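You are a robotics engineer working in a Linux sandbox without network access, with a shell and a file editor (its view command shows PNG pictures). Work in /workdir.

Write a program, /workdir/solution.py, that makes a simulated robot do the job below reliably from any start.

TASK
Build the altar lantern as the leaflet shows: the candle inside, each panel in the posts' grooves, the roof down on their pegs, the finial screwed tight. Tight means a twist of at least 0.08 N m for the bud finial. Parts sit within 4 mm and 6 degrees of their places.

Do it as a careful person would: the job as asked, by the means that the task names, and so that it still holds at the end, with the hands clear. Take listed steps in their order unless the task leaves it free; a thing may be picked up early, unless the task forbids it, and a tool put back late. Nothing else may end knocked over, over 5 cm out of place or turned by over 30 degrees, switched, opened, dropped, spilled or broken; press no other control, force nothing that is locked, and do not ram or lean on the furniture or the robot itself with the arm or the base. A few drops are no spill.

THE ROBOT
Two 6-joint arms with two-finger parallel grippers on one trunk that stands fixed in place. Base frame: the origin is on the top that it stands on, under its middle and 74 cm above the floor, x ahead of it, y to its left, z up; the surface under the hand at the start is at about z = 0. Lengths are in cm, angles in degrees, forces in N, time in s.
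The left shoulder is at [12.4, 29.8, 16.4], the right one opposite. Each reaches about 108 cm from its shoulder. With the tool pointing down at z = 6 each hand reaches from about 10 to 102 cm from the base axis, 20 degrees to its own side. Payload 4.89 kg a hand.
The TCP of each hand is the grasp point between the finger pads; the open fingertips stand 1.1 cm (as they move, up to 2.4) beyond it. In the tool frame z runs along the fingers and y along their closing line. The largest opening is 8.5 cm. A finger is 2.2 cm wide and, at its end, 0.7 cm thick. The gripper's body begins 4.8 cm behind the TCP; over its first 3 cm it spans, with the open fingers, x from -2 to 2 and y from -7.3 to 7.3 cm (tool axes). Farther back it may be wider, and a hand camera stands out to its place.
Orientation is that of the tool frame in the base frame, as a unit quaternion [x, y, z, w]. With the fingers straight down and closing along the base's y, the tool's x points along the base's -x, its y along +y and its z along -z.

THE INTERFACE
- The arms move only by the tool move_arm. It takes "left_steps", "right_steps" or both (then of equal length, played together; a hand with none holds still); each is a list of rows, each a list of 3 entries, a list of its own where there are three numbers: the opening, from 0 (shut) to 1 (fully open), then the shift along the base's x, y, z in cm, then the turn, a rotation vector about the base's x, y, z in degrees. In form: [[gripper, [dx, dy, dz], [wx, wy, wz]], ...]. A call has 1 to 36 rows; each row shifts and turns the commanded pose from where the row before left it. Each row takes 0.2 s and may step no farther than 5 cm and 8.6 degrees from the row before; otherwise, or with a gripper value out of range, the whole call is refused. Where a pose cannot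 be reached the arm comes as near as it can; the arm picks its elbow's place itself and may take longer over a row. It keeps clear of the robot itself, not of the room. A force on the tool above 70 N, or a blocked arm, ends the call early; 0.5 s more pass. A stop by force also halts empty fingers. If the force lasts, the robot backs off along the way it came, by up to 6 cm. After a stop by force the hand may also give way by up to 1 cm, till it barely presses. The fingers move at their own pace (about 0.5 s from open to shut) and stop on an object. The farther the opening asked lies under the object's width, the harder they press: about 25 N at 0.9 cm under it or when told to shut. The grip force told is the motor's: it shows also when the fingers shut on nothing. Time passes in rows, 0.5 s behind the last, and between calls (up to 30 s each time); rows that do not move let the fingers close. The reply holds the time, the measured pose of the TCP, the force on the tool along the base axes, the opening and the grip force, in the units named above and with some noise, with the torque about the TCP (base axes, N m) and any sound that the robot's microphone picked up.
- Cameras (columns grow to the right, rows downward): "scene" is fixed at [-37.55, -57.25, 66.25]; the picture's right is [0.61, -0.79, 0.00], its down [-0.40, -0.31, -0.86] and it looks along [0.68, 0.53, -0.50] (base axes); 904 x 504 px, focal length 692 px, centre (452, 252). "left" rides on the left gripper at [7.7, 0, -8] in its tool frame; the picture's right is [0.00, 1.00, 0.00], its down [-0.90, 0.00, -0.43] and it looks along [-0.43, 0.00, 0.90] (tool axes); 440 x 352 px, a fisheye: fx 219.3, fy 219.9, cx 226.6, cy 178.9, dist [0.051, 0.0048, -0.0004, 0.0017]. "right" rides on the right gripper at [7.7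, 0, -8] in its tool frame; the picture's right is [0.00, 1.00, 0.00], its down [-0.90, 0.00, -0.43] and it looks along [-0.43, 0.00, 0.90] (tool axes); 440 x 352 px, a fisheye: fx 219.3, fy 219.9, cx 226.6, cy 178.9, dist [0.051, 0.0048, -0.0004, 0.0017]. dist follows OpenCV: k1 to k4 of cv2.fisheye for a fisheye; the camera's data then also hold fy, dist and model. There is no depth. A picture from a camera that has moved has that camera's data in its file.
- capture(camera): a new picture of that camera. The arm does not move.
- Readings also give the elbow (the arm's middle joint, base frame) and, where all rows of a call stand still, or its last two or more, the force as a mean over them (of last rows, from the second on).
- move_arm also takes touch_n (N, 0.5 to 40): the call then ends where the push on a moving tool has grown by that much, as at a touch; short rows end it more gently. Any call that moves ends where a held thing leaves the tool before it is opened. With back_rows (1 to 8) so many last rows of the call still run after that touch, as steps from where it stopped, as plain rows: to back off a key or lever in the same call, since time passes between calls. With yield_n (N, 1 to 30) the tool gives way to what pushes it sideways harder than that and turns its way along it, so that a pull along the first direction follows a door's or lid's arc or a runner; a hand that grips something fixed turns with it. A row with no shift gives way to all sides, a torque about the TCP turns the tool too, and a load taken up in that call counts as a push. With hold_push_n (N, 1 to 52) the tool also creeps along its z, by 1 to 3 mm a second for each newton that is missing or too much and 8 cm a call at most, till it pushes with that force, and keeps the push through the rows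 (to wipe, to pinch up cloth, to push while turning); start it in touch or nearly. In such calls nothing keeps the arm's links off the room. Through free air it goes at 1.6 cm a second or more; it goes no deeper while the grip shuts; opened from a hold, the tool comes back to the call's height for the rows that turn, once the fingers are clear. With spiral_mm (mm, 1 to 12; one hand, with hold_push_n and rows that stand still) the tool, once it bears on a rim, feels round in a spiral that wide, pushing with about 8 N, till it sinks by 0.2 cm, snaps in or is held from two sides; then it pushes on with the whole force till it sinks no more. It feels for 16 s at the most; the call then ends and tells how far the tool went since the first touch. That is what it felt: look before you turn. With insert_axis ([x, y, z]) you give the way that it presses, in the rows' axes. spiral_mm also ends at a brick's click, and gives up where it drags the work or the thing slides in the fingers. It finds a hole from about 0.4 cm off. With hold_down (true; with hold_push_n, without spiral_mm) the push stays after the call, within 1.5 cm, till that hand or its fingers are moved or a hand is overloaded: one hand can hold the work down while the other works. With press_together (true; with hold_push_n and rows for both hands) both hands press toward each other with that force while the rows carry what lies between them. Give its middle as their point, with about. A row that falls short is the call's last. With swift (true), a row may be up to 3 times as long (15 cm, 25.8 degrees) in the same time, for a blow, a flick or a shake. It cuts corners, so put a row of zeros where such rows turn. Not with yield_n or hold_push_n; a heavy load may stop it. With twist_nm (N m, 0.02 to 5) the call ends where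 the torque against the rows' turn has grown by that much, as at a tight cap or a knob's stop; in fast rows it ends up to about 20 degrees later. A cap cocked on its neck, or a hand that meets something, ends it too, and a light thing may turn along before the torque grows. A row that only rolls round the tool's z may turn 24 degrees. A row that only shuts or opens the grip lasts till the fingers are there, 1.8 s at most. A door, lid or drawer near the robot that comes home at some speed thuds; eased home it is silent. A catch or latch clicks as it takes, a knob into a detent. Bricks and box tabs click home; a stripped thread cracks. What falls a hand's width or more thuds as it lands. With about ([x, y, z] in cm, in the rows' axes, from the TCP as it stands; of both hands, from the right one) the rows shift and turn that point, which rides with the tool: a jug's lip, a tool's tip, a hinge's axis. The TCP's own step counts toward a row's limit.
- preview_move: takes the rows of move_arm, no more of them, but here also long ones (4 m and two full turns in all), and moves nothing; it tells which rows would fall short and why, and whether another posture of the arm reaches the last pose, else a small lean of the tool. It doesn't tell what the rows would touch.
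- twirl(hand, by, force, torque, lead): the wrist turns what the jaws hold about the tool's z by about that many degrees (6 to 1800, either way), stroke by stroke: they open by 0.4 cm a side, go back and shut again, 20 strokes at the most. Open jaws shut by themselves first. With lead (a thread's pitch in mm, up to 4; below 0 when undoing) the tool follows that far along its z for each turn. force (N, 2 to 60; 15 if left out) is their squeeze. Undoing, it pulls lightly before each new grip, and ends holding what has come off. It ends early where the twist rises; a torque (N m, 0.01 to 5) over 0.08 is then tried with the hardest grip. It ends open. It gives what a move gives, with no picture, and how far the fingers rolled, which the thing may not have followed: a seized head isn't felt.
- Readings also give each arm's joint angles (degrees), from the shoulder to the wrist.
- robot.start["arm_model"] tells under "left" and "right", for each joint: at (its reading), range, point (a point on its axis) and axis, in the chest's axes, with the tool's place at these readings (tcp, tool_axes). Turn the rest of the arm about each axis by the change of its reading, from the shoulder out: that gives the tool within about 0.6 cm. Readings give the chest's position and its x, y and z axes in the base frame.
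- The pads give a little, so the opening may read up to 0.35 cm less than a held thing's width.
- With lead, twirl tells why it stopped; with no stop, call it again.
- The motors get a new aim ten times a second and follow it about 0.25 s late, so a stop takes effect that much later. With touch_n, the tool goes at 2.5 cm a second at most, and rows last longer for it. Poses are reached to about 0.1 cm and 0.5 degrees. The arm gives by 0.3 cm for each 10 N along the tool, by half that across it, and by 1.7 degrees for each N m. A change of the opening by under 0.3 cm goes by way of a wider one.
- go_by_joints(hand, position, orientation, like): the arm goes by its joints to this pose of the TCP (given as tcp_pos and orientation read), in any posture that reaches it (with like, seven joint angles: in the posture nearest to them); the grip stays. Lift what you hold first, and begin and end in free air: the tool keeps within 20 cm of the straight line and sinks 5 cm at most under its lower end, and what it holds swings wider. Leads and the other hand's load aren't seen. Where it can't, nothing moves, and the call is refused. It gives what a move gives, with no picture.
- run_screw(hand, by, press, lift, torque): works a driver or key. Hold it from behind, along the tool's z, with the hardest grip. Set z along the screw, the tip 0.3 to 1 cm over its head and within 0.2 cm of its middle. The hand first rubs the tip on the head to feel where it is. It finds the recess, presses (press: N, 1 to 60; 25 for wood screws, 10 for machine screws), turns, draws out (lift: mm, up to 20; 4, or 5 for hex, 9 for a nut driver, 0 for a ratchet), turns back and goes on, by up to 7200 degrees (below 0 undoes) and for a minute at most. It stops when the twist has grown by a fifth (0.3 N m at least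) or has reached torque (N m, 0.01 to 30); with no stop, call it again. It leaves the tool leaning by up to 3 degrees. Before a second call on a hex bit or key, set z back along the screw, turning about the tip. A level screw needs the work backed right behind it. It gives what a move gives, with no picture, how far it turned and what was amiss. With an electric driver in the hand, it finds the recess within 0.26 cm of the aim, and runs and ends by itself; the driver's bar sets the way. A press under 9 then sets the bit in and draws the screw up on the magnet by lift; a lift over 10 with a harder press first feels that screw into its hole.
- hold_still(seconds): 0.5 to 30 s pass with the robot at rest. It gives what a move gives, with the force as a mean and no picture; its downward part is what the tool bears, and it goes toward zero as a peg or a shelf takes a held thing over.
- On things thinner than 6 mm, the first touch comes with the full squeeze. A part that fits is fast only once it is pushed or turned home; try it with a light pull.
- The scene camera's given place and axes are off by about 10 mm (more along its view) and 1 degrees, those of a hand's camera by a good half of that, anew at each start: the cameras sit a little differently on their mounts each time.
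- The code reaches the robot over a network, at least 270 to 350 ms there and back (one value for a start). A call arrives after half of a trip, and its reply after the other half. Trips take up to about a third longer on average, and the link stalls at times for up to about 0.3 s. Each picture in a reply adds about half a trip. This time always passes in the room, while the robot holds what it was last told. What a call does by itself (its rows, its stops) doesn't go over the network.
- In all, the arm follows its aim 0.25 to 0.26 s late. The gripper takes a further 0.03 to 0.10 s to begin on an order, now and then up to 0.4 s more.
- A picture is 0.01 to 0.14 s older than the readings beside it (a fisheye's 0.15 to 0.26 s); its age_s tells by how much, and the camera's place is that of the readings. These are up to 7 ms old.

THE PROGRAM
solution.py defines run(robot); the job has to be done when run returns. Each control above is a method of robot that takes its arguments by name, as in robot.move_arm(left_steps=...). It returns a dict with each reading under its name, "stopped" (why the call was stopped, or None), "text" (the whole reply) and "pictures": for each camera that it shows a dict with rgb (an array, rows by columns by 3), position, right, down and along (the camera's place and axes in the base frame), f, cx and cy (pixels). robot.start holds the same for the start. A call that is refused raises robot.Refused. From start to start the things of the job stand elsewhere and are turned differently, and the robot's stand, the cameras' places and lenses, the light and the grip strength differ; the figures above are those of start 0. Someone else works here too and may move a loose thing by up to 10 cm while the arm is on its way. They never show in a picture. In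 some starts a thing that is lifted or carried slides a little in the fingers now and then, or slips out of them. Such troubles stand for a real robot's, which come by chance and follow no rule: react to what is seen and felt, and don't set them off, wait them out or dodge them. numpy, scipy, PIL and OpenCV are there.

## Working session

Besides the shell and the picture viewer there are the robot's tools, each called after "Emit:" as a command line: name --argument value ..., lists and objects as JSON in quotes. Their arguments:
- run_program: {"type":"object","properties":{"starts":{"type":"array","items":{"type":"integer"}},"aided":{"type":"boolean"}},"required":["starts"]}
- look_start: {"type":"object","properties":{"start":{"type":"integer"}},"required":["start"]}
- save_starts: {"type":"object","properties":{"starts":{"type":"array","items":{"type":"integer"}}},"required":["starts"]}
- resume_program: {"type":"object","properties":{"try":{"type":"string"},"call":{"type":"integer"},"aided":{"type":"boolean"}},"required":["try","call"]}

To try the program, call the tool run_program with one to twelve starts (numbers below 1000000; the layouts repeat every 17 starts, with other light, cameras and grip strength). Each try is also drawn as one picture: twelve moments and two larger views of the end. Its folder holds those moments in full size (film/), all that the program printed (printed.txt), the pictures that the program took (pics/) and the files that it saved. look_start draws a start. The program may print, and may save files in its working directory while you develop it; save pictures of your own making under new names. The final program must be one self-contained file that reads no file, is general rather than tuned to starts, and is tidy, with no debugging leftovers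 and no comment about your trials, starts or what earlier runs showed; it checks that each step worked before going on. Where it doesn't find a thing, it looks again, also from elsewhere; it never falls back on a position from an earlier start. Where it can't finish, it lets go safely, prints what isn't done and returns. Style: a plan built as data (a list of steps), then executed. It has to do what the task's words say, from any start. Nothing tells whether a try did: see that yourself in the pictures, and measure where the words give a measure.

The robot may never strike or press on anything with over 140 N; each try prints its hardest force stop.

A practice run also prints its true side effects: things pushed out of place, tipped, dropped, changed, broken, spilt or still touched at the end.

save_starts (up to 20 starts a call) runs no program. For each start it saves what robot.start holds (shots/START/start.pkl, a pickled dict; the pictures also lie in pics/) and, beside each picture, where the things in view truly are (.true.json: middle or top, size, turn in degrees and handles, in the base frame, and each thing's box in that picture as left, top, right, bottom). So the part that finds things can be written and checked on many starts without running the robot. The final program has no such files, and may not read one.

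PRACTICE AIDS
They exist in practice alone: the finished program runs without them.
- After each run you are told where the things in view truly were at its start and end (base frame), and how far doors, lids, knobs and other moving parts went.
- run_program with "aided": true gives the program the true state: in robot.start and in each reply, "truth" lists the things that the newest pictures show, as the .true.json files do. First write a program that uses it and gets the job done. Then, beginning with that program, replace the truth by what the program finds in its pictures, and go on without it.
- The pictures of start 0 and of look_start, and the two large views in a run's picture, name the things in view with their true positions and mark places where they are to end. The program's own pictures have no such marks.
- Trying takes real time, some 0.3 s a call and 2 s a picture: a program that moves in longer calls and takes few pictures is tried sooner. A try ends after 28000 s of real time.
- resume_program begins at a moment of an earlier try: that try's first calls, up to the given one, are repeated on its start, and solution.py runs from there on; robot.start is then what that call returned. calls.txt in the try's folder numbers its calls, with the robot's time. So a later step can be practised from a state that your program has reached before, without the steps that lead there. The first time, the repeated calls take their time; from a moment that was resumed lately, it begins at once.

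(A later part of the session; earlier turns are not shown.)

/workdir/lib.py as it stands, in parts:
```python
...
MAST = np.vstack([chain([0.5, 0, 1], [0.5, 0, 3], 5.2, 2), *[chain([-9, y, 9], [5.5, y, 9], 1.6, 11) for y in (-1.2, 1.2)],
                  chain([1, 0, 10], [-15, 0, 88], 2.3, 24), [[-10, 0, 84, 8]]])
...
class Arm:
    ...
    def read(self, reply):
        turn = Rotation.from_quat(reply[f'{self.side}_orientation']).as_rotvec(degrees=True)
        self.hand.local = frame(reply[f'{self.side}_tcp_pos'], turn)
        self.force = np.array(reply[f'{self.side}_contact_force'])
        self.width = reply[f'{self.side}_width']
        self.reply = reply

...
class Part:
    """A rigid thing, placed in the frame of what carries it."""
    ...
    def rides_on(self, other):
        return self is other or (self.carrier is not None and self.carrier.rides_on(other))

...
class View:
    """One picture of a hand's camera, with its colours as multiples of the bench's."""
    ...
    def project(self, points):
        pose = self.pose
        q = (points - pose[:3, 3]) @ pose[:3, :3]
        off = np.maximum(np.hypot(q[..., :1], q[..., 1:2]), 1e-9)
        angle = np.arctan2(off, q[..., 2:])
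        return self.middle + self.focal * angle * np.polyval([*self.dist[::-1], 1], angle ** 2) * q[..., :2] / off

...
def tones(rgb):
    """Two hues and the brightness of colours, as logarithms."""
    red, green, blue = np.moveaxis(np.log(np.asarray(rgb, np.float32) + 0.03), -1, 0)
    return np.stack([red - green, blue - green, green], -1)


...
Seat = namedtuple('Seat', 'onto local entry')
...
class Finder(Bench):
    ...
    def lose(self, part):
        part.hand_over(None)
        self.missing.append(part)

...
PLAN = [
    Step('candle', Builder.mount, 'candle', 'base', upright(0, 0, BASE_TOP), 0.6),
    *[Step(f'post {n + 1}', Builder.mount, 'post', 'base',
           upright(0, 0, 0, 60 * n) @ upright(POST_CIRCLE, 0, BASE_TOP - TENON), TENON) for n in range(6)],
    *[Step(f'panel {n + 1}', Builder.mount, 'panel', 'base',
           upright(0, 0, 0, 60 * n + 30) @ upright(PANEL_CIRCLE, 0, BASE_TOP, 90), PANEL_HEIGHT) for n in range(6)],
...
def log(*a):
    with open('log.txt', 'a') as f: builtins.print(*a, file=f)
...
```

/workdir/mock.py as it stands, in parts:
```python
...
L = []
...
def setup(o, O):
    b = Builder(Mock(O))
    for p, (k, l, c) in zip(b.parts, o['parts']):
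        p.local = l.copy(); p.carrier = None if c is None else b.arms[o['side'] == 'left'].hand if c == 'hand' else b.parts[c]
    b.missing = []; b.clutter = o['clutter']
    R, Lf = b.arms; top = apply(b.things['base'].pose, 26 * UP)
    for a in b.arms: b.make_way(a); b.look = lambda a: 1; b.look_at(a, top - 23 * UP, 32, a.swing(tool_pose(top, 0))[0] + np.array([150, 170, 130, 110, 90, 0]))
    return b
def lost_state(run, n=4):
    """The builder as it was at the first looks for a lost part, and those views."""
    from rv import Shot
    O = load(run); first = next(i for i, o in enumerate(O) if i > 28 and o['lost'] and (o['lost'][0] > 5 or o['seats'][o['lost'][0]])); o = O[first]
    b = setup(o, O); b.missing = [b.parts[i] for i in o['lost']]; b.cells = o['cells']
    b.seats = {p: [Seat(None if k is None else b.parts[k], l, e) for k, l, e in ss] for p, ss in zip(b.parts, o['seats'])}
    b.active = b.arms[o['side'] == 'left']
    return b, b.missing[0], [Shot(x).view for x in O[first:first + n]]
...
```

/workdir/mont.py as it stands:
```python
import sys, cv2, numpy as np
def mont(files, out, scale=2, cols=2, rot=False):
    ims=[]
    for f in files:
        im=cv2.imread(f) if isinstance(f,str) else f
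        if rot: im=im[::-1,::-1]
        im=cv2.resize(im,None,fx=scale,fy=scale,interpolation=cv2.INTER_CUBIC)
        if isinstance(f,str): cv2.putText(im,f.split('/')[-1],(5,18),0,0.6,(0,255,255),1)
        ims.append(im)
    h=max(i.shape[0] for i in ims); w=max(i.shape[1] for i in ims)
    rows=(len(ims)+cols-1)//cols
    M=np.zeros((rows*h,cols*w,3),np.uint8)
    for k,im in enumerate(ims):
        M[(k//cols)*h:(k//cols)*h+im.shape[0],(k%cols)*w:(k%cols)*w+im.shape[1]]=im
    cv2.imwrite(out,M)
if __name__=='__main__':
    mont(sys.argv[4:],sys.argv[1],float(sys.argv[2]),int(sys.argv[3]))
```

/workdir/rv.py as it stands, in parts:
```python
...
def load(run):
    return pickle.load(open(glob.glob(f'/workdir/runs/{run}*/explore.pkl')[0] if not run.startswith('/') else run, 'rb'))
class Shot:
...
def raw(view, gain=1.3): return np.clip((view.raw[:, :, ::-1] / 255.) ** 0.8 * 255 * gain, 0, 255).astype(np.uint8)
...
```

```bash
cd /workdir; ls runs/030_start329/pics | sed -n '1,6p'; ls runs/030_start329/pics | wc -l; cat runs/030_start329/pics/$(ls runs/030_start329/pics | grep json | sed -n 60p); cat > where.py <<'EOF'
import sys, glob, json, numpy as np
np.set_printoptions(precision=1, suppress=True)
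d = sys.argv[1]
calls = [l.split() for l in open(f'runs/{d}/calls.txt')]
pics = sorted(glob.glob(f'runs/{d}/pics/*.json'))
caps = [i for i, c in enumerate(calls) if c[-1] == 'capture']
pics = [p for p in pics if not p.split('/')[-1].startswith('000')]
prev = 0
for k, (i, p) in enumerate(zip(caps, pics)):
    j = json.load(open(p))
    if int(sys.argv[2]) <= k <= int(sys.argv[3]): print(k, p.split('/')[-1], calls[i][:2], 'calls', ''.join(c[-1][0] for c in calls[prev:i]), np.array(j['position']))
    prev = i + 1
EOF
python3 where.py 030_start329 54 68
```

```text
000_left.json
000_left.png
000_right.json
000_right.png
000_scene.json
000_scene.png
282
{"position": [18.97, -5.98, 25.77], "right": [0.819, 0.5738, 0.0007], "down": [0.516, -0.7372, 0.4362], "along": [0.2508, -0.357, -0.8999], "f": 219.3, "cx": 226.6, "cy": 178.9, "fy": 219.9, "dist": [0.051, 0.0048, -0.0004, 0.0017], "model": "fisheye", "age_s": 0.208}54 320_right.json ['282', '565.5'] calls pm [15.5 24.2 25.9]
55 339_right.json ['300', '590.6'] calls mmmmmmmmmmmmmmmmm [15.6 24.1 23. ]
56 342_right.json ['302', '597.0'] calls m [19.  -6.  25.8]
57 357_right.json ['317', '622.0'] calls mmmmmmmmmmmmmm [19.5 -5.7 24.5]
58 370_right.json ['329', '642.7'] calls mmmmmmmmmmm [19.4 -5.7 24.5]
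59 380_right.json ['339', '660.8'] calls mmmmmmmmm [19.  -6.  26.4]
60 384_right.json ['342', '667.7'] calls pm [24.  12.6 22.7]
61 397_right.json ['355', '686.5'] calls mmmmmmmmmmmm [24.1 12.7 20.6]
62 399_right.json ['357', '691.3'] calls m [20.5  2.6 33.6]
63 410_right.json ['367', '713.5'] calls mmmmmmmmm [20.4  2.7 25.6]
64 413_right.json ['370', '719.7'] calls pm [24.5 15.9 22.9]
65 427_right.json ['383', '738.5'] calls mmmmmmmmmmmm [24.3 15.8 20.6]
66 433_right.json ['389', '750.7'] calls mmmpm [33.2 27.3 36.2]
67 436_right.json ['392', '754.9'] calls pm [16.6 22.8 36. ]
68 439_right.json ['395', '759.9'] calls pm [16.4 -1.7 36.3]
```

```bash
cd /workdir; python3 where.py 030_start323 56 90; echo; python3 where.py 030_start325 64 82; echo;  python3 where.py 030_start330 78 95; echo; python3 where.py 030_start327 76 88; echo; python3 where.py 030_start322 76 90
```

```text
56 339_left.json ['300', '578.2'] calls m [15.3 -7.8 25.8]
57 353_left.json ['314', '602.1'] calls mmmmmmmmmmmmm [14.5 -8.  26.3]
58 357_left.json ['317', '610.2'] calls pm [25.4 14.1 22.7]
59 373_left.json ['333', '632.2'] calls mmmmmmmmmmmmmmm [25.3 13.9 20.8]
60 380_left.json ['339', '644.7'] calls mmmpm [37.5 11.9 36.2]
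61 383_left.json ['342', '649.7'] calls pm [13.  11.8 36.1]
62 386_left.json ['345', '654.5'] calls pm [ 13.1 -12.5  36.2]
63 389_left.json ['348', '663.3'] calls pm [42.2 -4.9 36.2]
64 393_left.json ['351', '682.6'] calls pm [31.  10.9  9.5]
65 406_left.json ['364', '700.2'] calls mmmmmmmmmmmm [31.1 10.9  8.5]
66 408_left.json ['366', '707.0'] calls m [32.9  9.1 22.1]
67 423_left.json ['380', '733.2'] calls mmmmmmmmmmmpm [25.3 13.9 22.8]
68 441_left.json ['398', '757.9'] calls mmmmmmmmmmmmmmmmm [25.3 14.  20.6]
69 444_left.json ['400', '764.0'] calls m [21.1 -1.7 33.6]
70 456_left.json ['412', '788.3'] calls mmmmmmmmmmm [21.1 -1.8 25.8]
71 459_left.json ['415', '796.5'] calls pm [25.1 17.  22.8]
72 476_left.json ['431', '818.7'] calls mmmmmmmmmmmmmmm [25.2 16.8 20.6]
73 478_left.json ['433', '823.5'] calls m [11.8 -0.1 33.5]
74 488_left.json ['443', '845.4'] calls mmmmmmmmm [11.7 -0.2 25.7]
75 492_left.json ['446', '852.0'] calls pm [25.1 19.6 22.6]
76 507_left.json ['461', '872.9'] calls mmmmmmmmmmmmmm [25.1 20.  20.6]
77 509_left.json ['463', '877.9'] calls m [ 5.7 -7.3 34. ]
78 521_left.json ['474', '901.2'] calls mmmmmmmmmm [ 5.5 -7.2 25.8]
79 524_left.json ['477', '908.2'] calls pm [24.8 23.2 22.9]
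80 540_left.json ['493', '930.3'] calls mmmmmmmmmmmmmmm [25.  23.  20.5]
81 542_left.json ['495', '936.4'] calls m [ 9.6 -0.7 33.6]
82 552_left.json ['504', '957.2'] calls mmmmmmmm [ 9.6 -1.  25.6]
83 555_left.json ['507', '965.1'] calls pm [25.1 25.8 22.6]
84 567_left.json ['519', '982.0'] calls mmmmmmmmmmm [24.8 25.9 20.6]
85 569_left.json ['521', '987.9'] calls m [ 5.2 -9.7 34.1]
86 582_left.json ['533', '1012.7'] calls mmmmmmmmmmm [ 5.1 -9.5 25.7]
87 585_left.json ['536', '1020.4'] calls pm [24.6 28.9 22.8]
88 600_left.json ['551', '1041.1'] calls mmmmmmmmmmmmmm [24.8 29.  20.5]
89 602_left.json ['553', '1048.8'] calls m [ 24.5 -11.1  33.5]
90 615_left.json ['565', '1073.1'] calls mmmmmmmmmmm [ 24.3 -10.9  25.8]

64 390_right.json ['348', '690.4'] calls mmmmmmmm [16.4 14.1 25.5]
65 393_right.json ['351', '696.2'] calls pm [30.  17.9 22.9]
66 406_right.json ['364', '714.5'] calls mmmmmmmmmmmm [29.8 17.9 20.5]
67 413_right.json ['370', '726.2'] calls mmmpm [40.5 33.7 36.1]
68 416_right.json ['373', '730.6'] calls pm [23.9 29.1 36. ]
69 419_right.json ['376', '735.3'] calls pm [23.9  4.9 36.2]
70 422_right.json ['379', '740.1'] calls pm [48.1  4.8 36.1]
71 425_right.json ['382', '751.6'] calls pm [29.5 22.4 36.2]
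72 429_right.json ['386', '762.3'] calls pmm [ 5.3 22.5 36.2]
73 433_right.json ['389', '767.1'] calls pm [ 5.1 -1.8 36. ]
74 436_right.json ['392', '771.9'] calls pm [29.4 -1.9 36.2]
75 439_right.json ['395', '801.9'] calls pm [36.1  8.8 19.5]
76 454_right.json ['409', '820.9'] calls mmmmmmmmmmmmm [36.   8.9 18.4]
77 457_right.json ['412', '831.7'] calls mm [37.8  5.2 14.3]
78 470_right.json ['424', '854.4'] calls mmmmmmmmmpm [29.9 17.9 22.8]
79 483_right.json ['437', '872.9'] calls mmmmmmmmmmmm [29.8 17.9 20.6]
80 485_right.json ['439', '877.5'] calls m [10.6  6.8 33.6]
81 496_right.json ['449', '899.7'] calls mmmmmmmmm [10.5  6.9 25.6]
82 499_right.json ['452', '906.1'] calls pm [29.7 21.  23. ]

78 497_right.json ['451', '839.1'] calls mmpm [27.6 25.5 22.6]
79 510_right.json ['464', '856.5'] calls mmmmmmmmmmmm [27.6 26.  20.5]
80 512_right.json ['466', '861.5'] calls m [ 24.2 -11.   33.7]
81 525_right.json ['478', '885.3'] calls mmmmmmmmmmm [ 24.  -11.   25.5]
82 528_right.json ['481', '892.4'] calls pm [ 24.4 -29.8  18.2]
83 543_right.json ['496', '911.5'] calls mmmmmmmmmmmmmm [ 24.3 -29.7  16.9]
84 545_right.json ['498', '916.5'] calls m [21.2 -5.9 31.3]
85 558_right.json ['510', '934.8'] calls mmmmmmmmmmm [21.1 -6.2 31.6]
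86 563_left.json ['515', '952.4'] calls mmpm [ 12.4 -13.7  16.2]
87 576_left.json ['528', '970.0'] calls mmmmmmmmmmmm [ 12.4 -13.8  13.7]
88 582_left.json ['534', '980.8'] calls mmmpm [30.6 -4.5 36.2]
89 586_left.json ['537', '985.3'] calls pm [ 6.2 -4.3 36. ]
90 589_left.json ['540', '989.8'] calls pm [  6.2 -28.6  36.2]
91 593_left.json ['544', '1000.1'] calls pmm [ 30.4 -28.7  36.2]
92 596_left.json ['547', '1020.1'] calls pm [ 7.8 -8.5 12.7]
93 609_left.json ['560', '1037.0'] calls mmmmmmmmmmmm [ 8.1 -8.9 11.4]
94 612_left.json ['562', '1043.2'] calls m [31.5 -8.3 34.2]
95 621_left.json ['571', '1057.8'] calls mmmmmmmm [31.5 -8.4 36.3]

76 488_left.json ['441', '844.3'] calls m [30.5 -7.1 33.7]
77 500_left.json ['453', '869.2'] calls mmmmmmmmmmm [30.3 -7.  25.6]
78 504_left.json ['456', '876.3'] calls pm [31.4 34.6 22.8]
79 517_left.json ['469', '894.8'] calls mmmmmmmmmmmm [31.3 34.6 20.7]
80 519_left.json ['471', '901.4'] calls m [46.6  2.6 33.5]
81 530_left.json ['481', '923.5'] calls mmmmmmmmm [46.7  2.7 25.7]
82 533_left.json ['484', '931.3'] calls pm [ 35.5 -17.5  18.3]
83 546_left.json ['497', '949.3'] calls mmmmmmmmmmmm [ 35.2 -17.4  17. ]
84 552_left.json ['503', '961.9'] calls mmmpm [50.3  4.5 36. ]
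85 555_left.json ['506', '966.9'] calls pm [26.   4.5 36.1]
86 558_left.json ['509', '972.0'] calls pm [ 26.1 -19.8  36. ]
87 562_left.json ['512', '981.1'] calls pm [ 54.9 -12.1  36.1]
88 565_left.json ['515', '990.4'] calls pm [ 35.2 -17.4  18.4]

76 501_left.json ['455', '881.4'] calls m [26.   5.2 33.5]
77 514_left.json ['467', '908.4'] calls mmmmmmmmmmm [26.2  5.1 25.7]
78 517_left.json ['470', '915.5'] calls pm [33.5 45.5 22.5]
79 535_left.json ['488', '939.5'] calls mmmmmmmmmmmmmmmmm [33.5 45.6 20.5]
80 538_left.json ['490', '946.9'] calls m [44.8  9.4 33.3]
81 547_left.json ['499', '967.4'] calls mmmmmmmm [44.8  9.1 25.7]
82 550_left.json ['502', '975.3'] calls pm [33.5 -9.4 18.6]
83 564_left.json ['516', '993.9'] calls mmmmmmmmmmmmm [33.7 -9.3 16.9]
84 565_left.json ['517', '994.6'] calls  [33.7 -9.3 16.9]
85 572_left.json ['523', '1003.4'] calls mmmpm [49.6 -3.7 36.1]
86 575_left.json ['526', '1008.2'] calls pm [25.3 -3.8 36.1]
87 578_left.json ['529', '1013.0'] calls pm [ 25.2 -28.1  36.1]
88 581_left.json ['532', '1022.0'] calls pm [ 54.1 -20.5  36.1]
89 584_left.json ['535', '1030.0'] calls pm [33.8 -9.4 18.3]
90 598_left.json ['549', '1049.0'] calls mmmmmmmmmmmmm [33.8 -9.3 16.9]
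```

```bash
cd /workdir; python3 - <<'EOF'
import cv2, numpy as np, json, glob
d='runs/030_start329/pics/'
ims=[]
fs=sorted(glob.glob(d+'*.png')); fs=[f for f in fs if not f.split('/')[-1].startswith('000')]
for f in fs[66:70]:
    j=json.load(open(f[:-3]+'json')); im=cv2.imread(f)
    q=np.array([j['right'],j['down'],j['along']])@(np.array([31.5,17,6])-j['position'])
    th=np.arctan2(np.hypot(*q[:2]),q[2]); p=np.array([j['cx'],j['cy']])+219*th*(1+.051*th*th)*q[:2]/np.hypot(*q[:2])
    ims.append(cv2.resize(cv2.getRectSubPix(im,(140,110),tuple(map(float,p))),None,fx=4.5,fy=4.5,interpolation=cv2.INTER_CUBIC))
cv2.imwrite('view/a.png',np.vstack([np.hstack(ims[:2]),np.hstack(ims[2:])]))
EOF
cat mock.py; cat t20.py
```

```text
# planning only: exact arms, places and clutter from a saved look of a dev run
import lib, pickle, sys, time, os, glob
from lib import *
from rv import load
L = []
lib.log = lambda *a: L.append(' '.join(map(str, a))); lib.trace = lambda *a: None
class Mock:
    def __init__(s, O):
        r = {}
        for k, p in (('left', O[7]['tool']), ('right', O[3]['tool'])):
            r.update({k + '_tcp_pos': p[:3, 3], k + '_orientation': Rotation.from_matrix(p[:3, :3]).as_quat(), k + '_contact_force': [0, 0, 0], k + '_width': 8.5})
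        s.start = dict(r, arm_model={'left': {'point': [[6, 42, 0]]}, 'right': {'point': [[6, -42, 0]]}}, stopped=None, text=''); s.now = dict(s.start); s.rows = 0
    def move_arm(s, **kw):
        k = 'left' if 'left_steps' in kw else 'right'
        p = np.array(s.now[k + '_tcp_pos'], float); R = Rotation.from_quat(s.now[k + '_orientation'])
        for g, d, w in kw[k + '_steps']: p += d; R = Rotation.from_rotvec(w, degrees=True) * R; s.rows += 1
        s.now = dict(s.now, **{k + '_tcp_pos': p, k + '_orientation': R.as_quat(), k + '_width': g * 8.5}); return s.now
    def preview_move(s, **kw): return s.now
def setup(o, O):
    b = Builder(Mock(O))
    for p, (k, l, c) in zip(b.parts, o['parts']):
        p.local = l.copy(); p.carrier = None if c is None else b.arms[o['side'] == 'left'].hand if c == 'hand' else b.parts[c]
    b.missing = []; b.clutter = o['clutter']
    R, Lf = b.arms; top = apply(b.things['base'].pose, 26 * UP)
    for a in b.arms: b.make_way(a); b.look = lambda a: 1; b.look_at(a, top - 23 * UP, 32, a.swing(tool_pose(top, 0))[0] + np.array([150, 170, 130, 110, 90, 0]))
    return b
def lost_state(run, n=4):
    """The builder as it was at the first looks for a lost part, and those views."""
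    from rv import Shot
    O = load(run); first = next(i for i, o in enumerate(O) if i > 28 and o['lost'] and (o['lost'][0] > 5 or o['seats'][o['lost'][0]])); o = O[first]
    b = setup(o, O); b.missing = [b.parts[i] for i in o['lost']]; b.cells = o['cells']
    b.seats = {p: [Seat(None if k is None else b.parts[k], l, e) for k, l, e in ss] for p, ss in zip(b.parts, o['seats'])}
    b.active = b.arms[o['side'] == 'left']
    return b, b.missing[0], [Shot(x).view for x in O[first:first + n]]
def final_state(run):
    O = load(run); o = O[-1]; b = setup(o, O); b.missing = [b.parts[i] for i in o['lost']]; b.cells = o['cells']
    b.seats = {p: [Seat(None if k is None else b.parts[k], l, e) for k, l, e in ss] for p, ss in zip(b.parts, o['seats'])}
    b.active = b.arms[o['side'] == 'left']
    from rv import Shot
    n = next(k for k in range(1, 99) if O[-k - 1]['lost'] != o['lost'])
    return b, b.missing[-1], [Shot(x).view for x in O[-min(n, 8):]]
from mock import *
b,part,V=lost_state(sys.argv[1]); lib.log=print
b.locate(part,V); seat=b.seats[part][0]
for part.local in (part.local,turned(part,part.local,(0,180,0))) if part.kind=='panel' else [part.local]:
  for arm in b.arms:
    other=b.other(arm); sph=np.vstack([MAST,other.spheres(b.parking(other)[-1])]); ob=Obstacles(b.columns(part),sph); ev=Obstacles(b.columns(),sph)
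    for how,local,awk in holds(part):
        f=lambda p:(arm.gaps(p,ob,how.opening,NO_LOAD),arm.gaps(raised(p,14),ev,how.opening,NO_LOAD))
        take=pose_of(part.pose@local); print(arm.side[0],take.round(0),*f(take),'|',*[np.min(f(pose_of(place_of(seat,sp)@local)),0) for sp in (0,180)])
```

View /workdir/view/a.png

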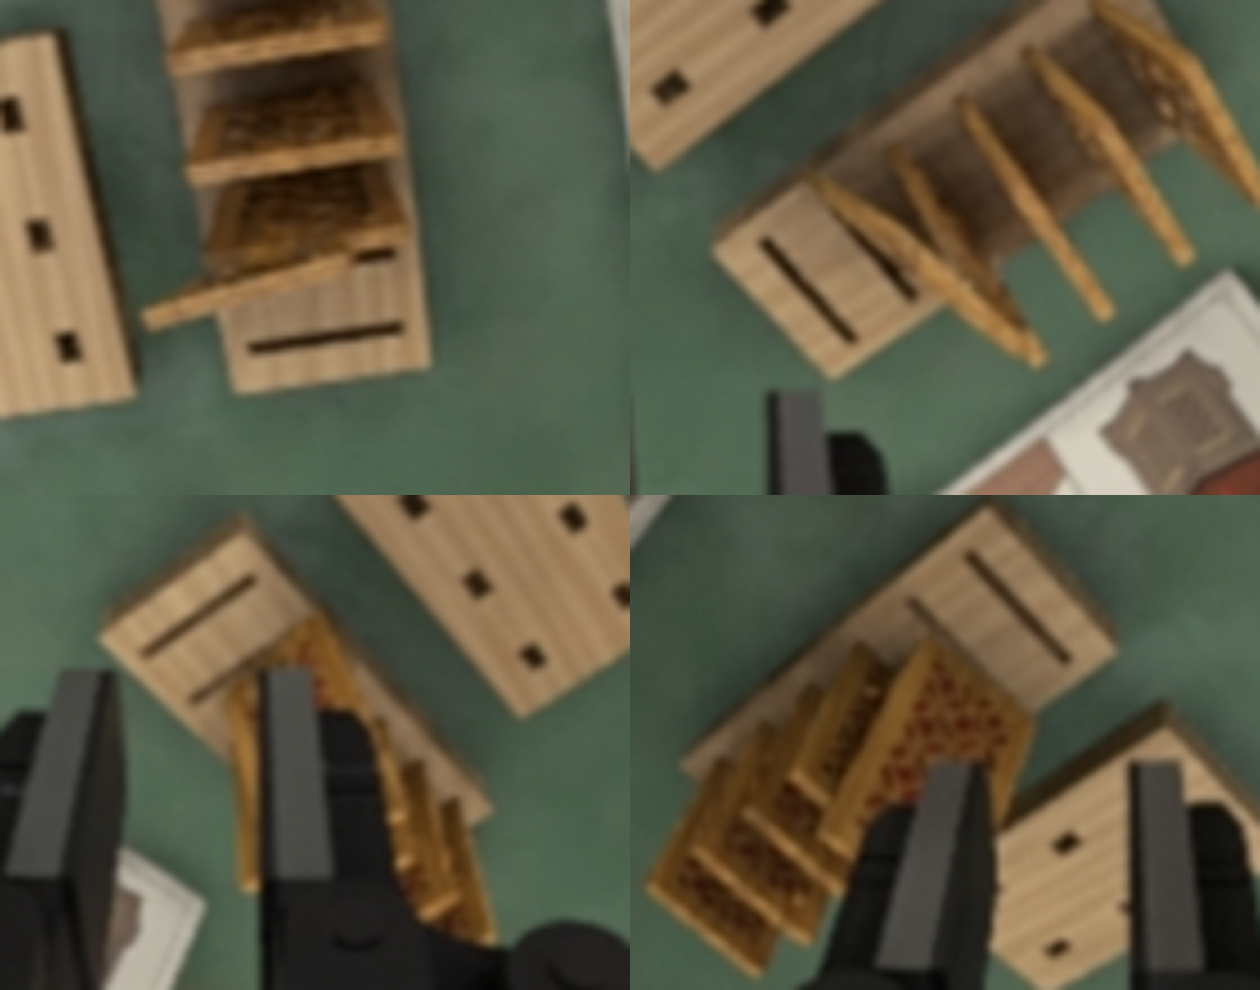

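```bash
cd /workdir; cat > crops.py <<'EOF'
import cv2, numpy as np, json, glob, sys
def crop(run,k,pt,w=150,h=112,z=2.1):
    fs=sorted(glob.glob(f'runs/{run}/pics/*.png')); fs=[f for f in fs if not f.split('/')[-1].startswith('000')]; f=fs[k]
    j=json.load(open(f[:-3]+'json')); im=cv2.imread(f)
    q=np.array([j['right'],j['down'],j['along']])@(np.array(pt)-j['position'])
    th=np.arctan2(np.hypot(*q[:2]),q[2]); p=np.array([j['cx'],j['cy']])+219*th*(1+.051*th*th)*q[:2]/np.hypot(*q[:2])
    return cv2.resize(cv2.getRectSubPix(im,(w,h),tuple(map(float,p))),None,fx=z,fy=z,interpolation=cv2.INTER_CUBIC)
rows=[[crop('030_start323',k,(33,12,3)) for k in range(60,64)],[crop('030_start325',k,(37,15,3)) for k in range(67,71)],[crop('030_start325',k,(37,15,3)) for k in range(71,75)],[crop('030_start330',k,(14,-16,1)) for k in range(88,92)]]
cv2.imwrite('view/a.png',np.vstack([np.hstack(r) for r in rows]))
EOF
python3 crops.py
```

```text
(no output)
```

View /workdir/view/a.png

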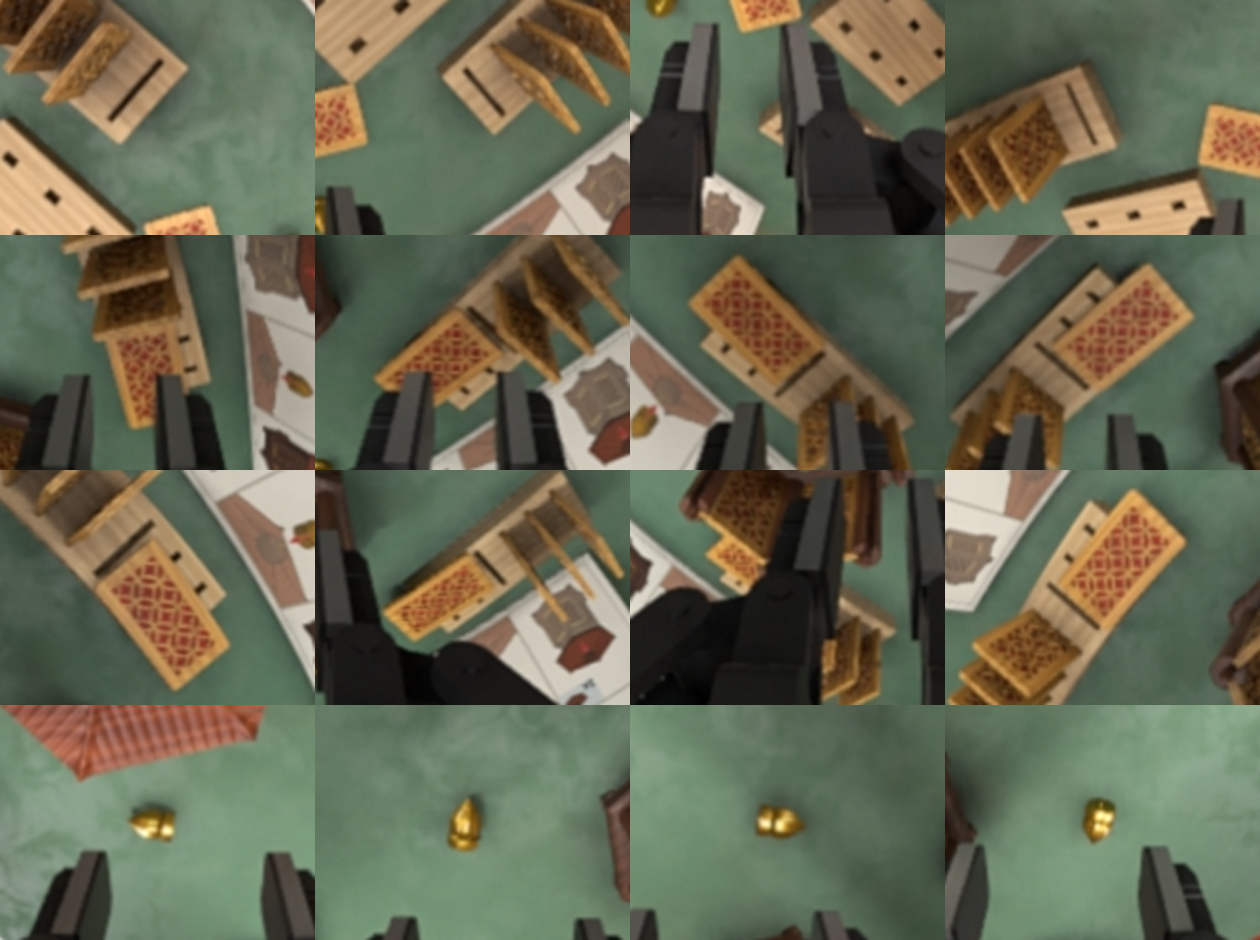

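```bash
cd /workdir; cat rv.py | head -40; python3 - <<'EOF'
from rv import load
for r in ('024_start308','024_start309','023_start307'):
    O=load(r)
    for t in O[-1]['truth']+O[-3]['truth']+O[-5]['truth']:
        if 'panel' in t['name'] and t['tilt']>3: print(r,t)
EOF
```

```text
"""Viewer for explore.pkl of dev runs."""
from lib import *
import lib
from mont import mont
import pickle, glob
def load(run):
    return pickle.load(open(glob.glob(f'/workdir/runs/{run}*/explore.pkl')[0] if not run.startswith('/') else run, 'rb'))
class Shot:
    def __init__(s, o):
        s.o = o; s.hand = Part('hand', o['tool'], solids=[]); s.mount = Part('mount', o['mount'], solids=[])
        s.parts = [Part(k, l.copy()) for k, l, c in o['parts']]
        for p, (k, l, c) in zip(s.parts, o['parts']): p.carrier = None if c is None else s.hand if c == 'hand' else s.parts[c]
        s.things = {p.kind: p for p in s.parts[:6]}
        s.view = View(o['pic'], o['tool'], s.mount, o['width'], o['arms']); s.view.raw = o['pic']['rgb']
        s.scene = [p for p in s.parts if p.root.kind not in o['missing']]
        s.held = next((p for p in s.parts if p.carrier is s.hand), None)
        s.truth = {}
        for t in o['truth'] or []: s.truth.setdefault(t['name'], []).append(t)
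    def group(s, r): return [p for p in s.parts if p.rides_on(r)]
def show(view, parts, scene, scale=5, box=560, gain=1.3, dots=True, grow=1.15):
    im = cv2.resize(np.clip((view.raw[:, :, ::-1] / 255.) ** 0.8 * 255 * gain, 0, 255).astype(np.uint8), None, fx=scale, fy=scale, interpolation=cv2.INTER_CUBIC)
    e = Edges(view, parts, scene, 5)
    if not len(e.weight): return cv2.resize(im, (box, box))
    e.lock(np.zeros(len(e.weight))); S = lambda u: tuple(np.round(((u + 0.5) * scale - 0.5) * 4).astype(int))
    h = np.ptp(e.pixels, axis=0).max() / 2 * grow * scale; rad = int(max(4, 5 * 2 * h / box))
    for u, n, f, t in zip(e.pixels, e.normals, e.found, e.trust / e.weight) if dots else []:
        cv2.circle(im, S(u), rad, (255, 255, 0) if t > 0.3 and abs(f) < 1.2 else (0, 0, 255), -1, cv2.LINE_AA, 2)
        if t > 0.3: cv2.line(im, S(u), S(u + n * f), (255, 255, 255), 1, cv2.LINE_AA, 2)
    c = (e.pixels.min(0) + e.pixels.max(0)) / 2 * scale
    M = np.array([[box / 2 / h, 0, box / 2 - c[0] * box / 2 / h], [0, box / 2 / h, box / 2 - c[1] * box / 2 / h]])
    return cv2.warpAffine(cv2.GaussianBlur(im, (0, 0), max(0.3, 0.4 * 2 * h / box)), M, (box, box))
def raw(view, gain=1.3): return np.clip((view.raw[:, :, ::-1] / 255.) ** 0.8 * 255 * gain, 0, 255).astype(np.uint8)
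def save(ims, cols=3, name='view/a.png', scale=1): mont(ims, name, scale, cols)
024_start308 {'name': 'pierced panel', 'centre': [37.5, 25.6, 6.4], 'size': [5.8, 0.5, 10.0], 'yaw': 1.0, 'tilt': 20, 'foot_top_z': [1.6, 11.2]}
024_start308 {'name': 'pierced panel', 'centre': [37.5, 25.6, 6.4], 'size': [5.8, 0.5, 10.0], 'yaw': 1.0, 'tilt': 20, 'foot_top_z': [1.6, 11.2]}
024_start308 {'name': 'pierced panel', 'centre': [37.5, 25.6, 6.4], 'size': [5.8, 0.5, 10.0], 'yaw': 1.0, 'tilt': 20, 'foot_top_z': [1.6, 11.2]}
024_start309 {'name': 'pierced panel', 'centre': [36.1, 14.3, 3.8], 'size': [5.8, 0.5, 10.0], 'yaw': 23.0, 'tilt': 72, 'foot_top_z': [2.0, 5.6]}
024_start309 {'name': 'pierced panel', 'centre': [36.1, 14.3, 3.8], 'size': [5.8, 0.5, 10.0], 'yaw': 23.0, 'tilt': 72, 'foot_top_z': [2.0, 5.6]}
024_start309 {'name': 'pierced panel', 'centre': [36.1, 14.3, 3.8], 'size': [5.8, 0.5, 10.0], 'yaw': 23.0, 'tilt': 72, 'foot_top_z': [2.0, 5.6]}
```

```bash
cd /workdir; cat > cases.py <<'EOF'
"""Cases of lost parts: name -> (builder, part, views, true centre)."""
from mock import *
from rv import Shot
import json
def cam(p):
    T = np.eye(4); T[:3, :3] = Rotation.from_matrix(np.transpose([p['right'], p['down'], p['along']])).as_matrix(); T[:3, 3] = p['position']; return T
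def from_pics(run, twin, step, ks, width=1.7):
    O = load(twin); L = open(f'runs/{twin}/log.txt').read().split('STEP ' + step)[1]
    k = int(L.split('look #')[1].split()[0]); o = O[k]; b = setup(o, O); b.cells = o['cells']
    part = next(p for p in b.parts if p.kind == 'panel' and not p.rides_on(b.things['base']))
    b.seats[part] += [b.seats[part][0], Seat(b.things['base'], next(s.local for s in PLAN if s.name == step), 10)]
    b.lose(part)
    fs = sorted(glob.glob(f'runs/{run}/pics/*.png')); fs = [f for f in fs if not f.split('/')[-1].startswith('000')]
    V = []
    for k in ks:
        p = json.load(open(fs[k][:-3] + 'json')); p['rgb'] = cv2.imread(fs[k])[:, :, ::-1]
        side = fs[k].split('_')[-1][:-4]; ref = [x for x in O if x['side'] == side][-1]; b.active = b.arms[side == 'left']
        v = View(p, cam(p) @ np.linalg.inv(cam(ref['pic'])) @ ref['tool'], Part('mount', ref['mount'], solids=[]), width, MAST); v.raw = p['rgb']; V.append(v)
    return b, part, V
def last_lost(run, n=4):
    O = load(run); first = len(O) - next(k for k in range(1, 999) if O[-k - 1]['lost'] != O[-1]['lost'])
    return at_look(run, first, n, O)
def at_look(run, first, n=4, O=None):
    O = O or load(run); o = O[first]
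    b = setup(o, O); b.missing = [b.parts[i] for i in o['lost']]; b.cells = o['cells']
    b.seats = {p: [Seat(None if k is None else b.parts[k], l, e) for k, l, e in ss] for p, ss in zip(b.parts, o['seats'])}
    b.active = b.arms[o['side'] == 'left']
    return b, b.missing[-1], [Shot(x).view for x in O[first:first + n]]
CASES = {
 '329': lambda: (*from_pics('030_start329', '031_start329', 'panel 2', range(66, 70)), (30.7, 16.7, 7.0)),
 '325': lambda: (*from_pics('030_start325', '031_start325', 'panel 3', range(67, 71)), (36.5, 12.5, 2.5)),
 '323': lambda: (*from_pics('030_start323', '031_start323', 'panel 1', range(60, 64)), (26, 2, 0.3)),
 '308': lambda: (*last_lost('024_start308'), (37.5, 25.6, 6.4)),
 '309': lambda: (*lost_state('024_start309'), (36.1, 14.3, 3.8)),
 '307': lambda: (*lost_state('023_start307'), (31.3, 7.3, 1.4)),
 '306': lambda: (*lost_state('024_start306'), (24.4, 0.7, 0.3)),
 'p306': lambda: (*lost_state('023_start306'), (45.4, 4.9, 1.0)),
 'p304': lambda: (*lost_state('023_start304'), (3.2, 5.9, 1.0)),
}
def crop(v, im, pt, w=120, h=100, z=2.6):
    return cv2.resize(cv2.getRectSubPix(im, (w, h), tuple(map(float, v.project(np.array(pt, float))))), None, fx=z, fy=z, interpolation=cv2.INTER_NEAREST)
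def gray(a, lo, hi): return cv2.applyColorMap(np.clip((a - lo) / (hi - lo) * 255, 0, 255).astype(np.uint8), cv2.COLORMAP_TURBO)
EOF
cat > t24.py <<'EOF'
from cases import *
rows=[]
for name,k in (('329',3),('329',0),('325',2),('308',1)):
    b,part,V,c=CASES[name](); v=V[k]; t=tones(cv2.GaussianBlur(v.rgb,(0,0),0.7))
    rows.append(np.hstack([crop(v,im,c) for im in (np.ascontiguousarray(v.raw[:,:,::-1]),gray(t[...,0],0,1.2),gray(t[...,1],-1,0.2),gray(t[...,2],-2,0.6))]))
cv2.imwrite('view/a.png',np.vstack(rows))
EOF
OMP_NUM_THREADS=1 python3 t24.py
```

```text
(no output)
```

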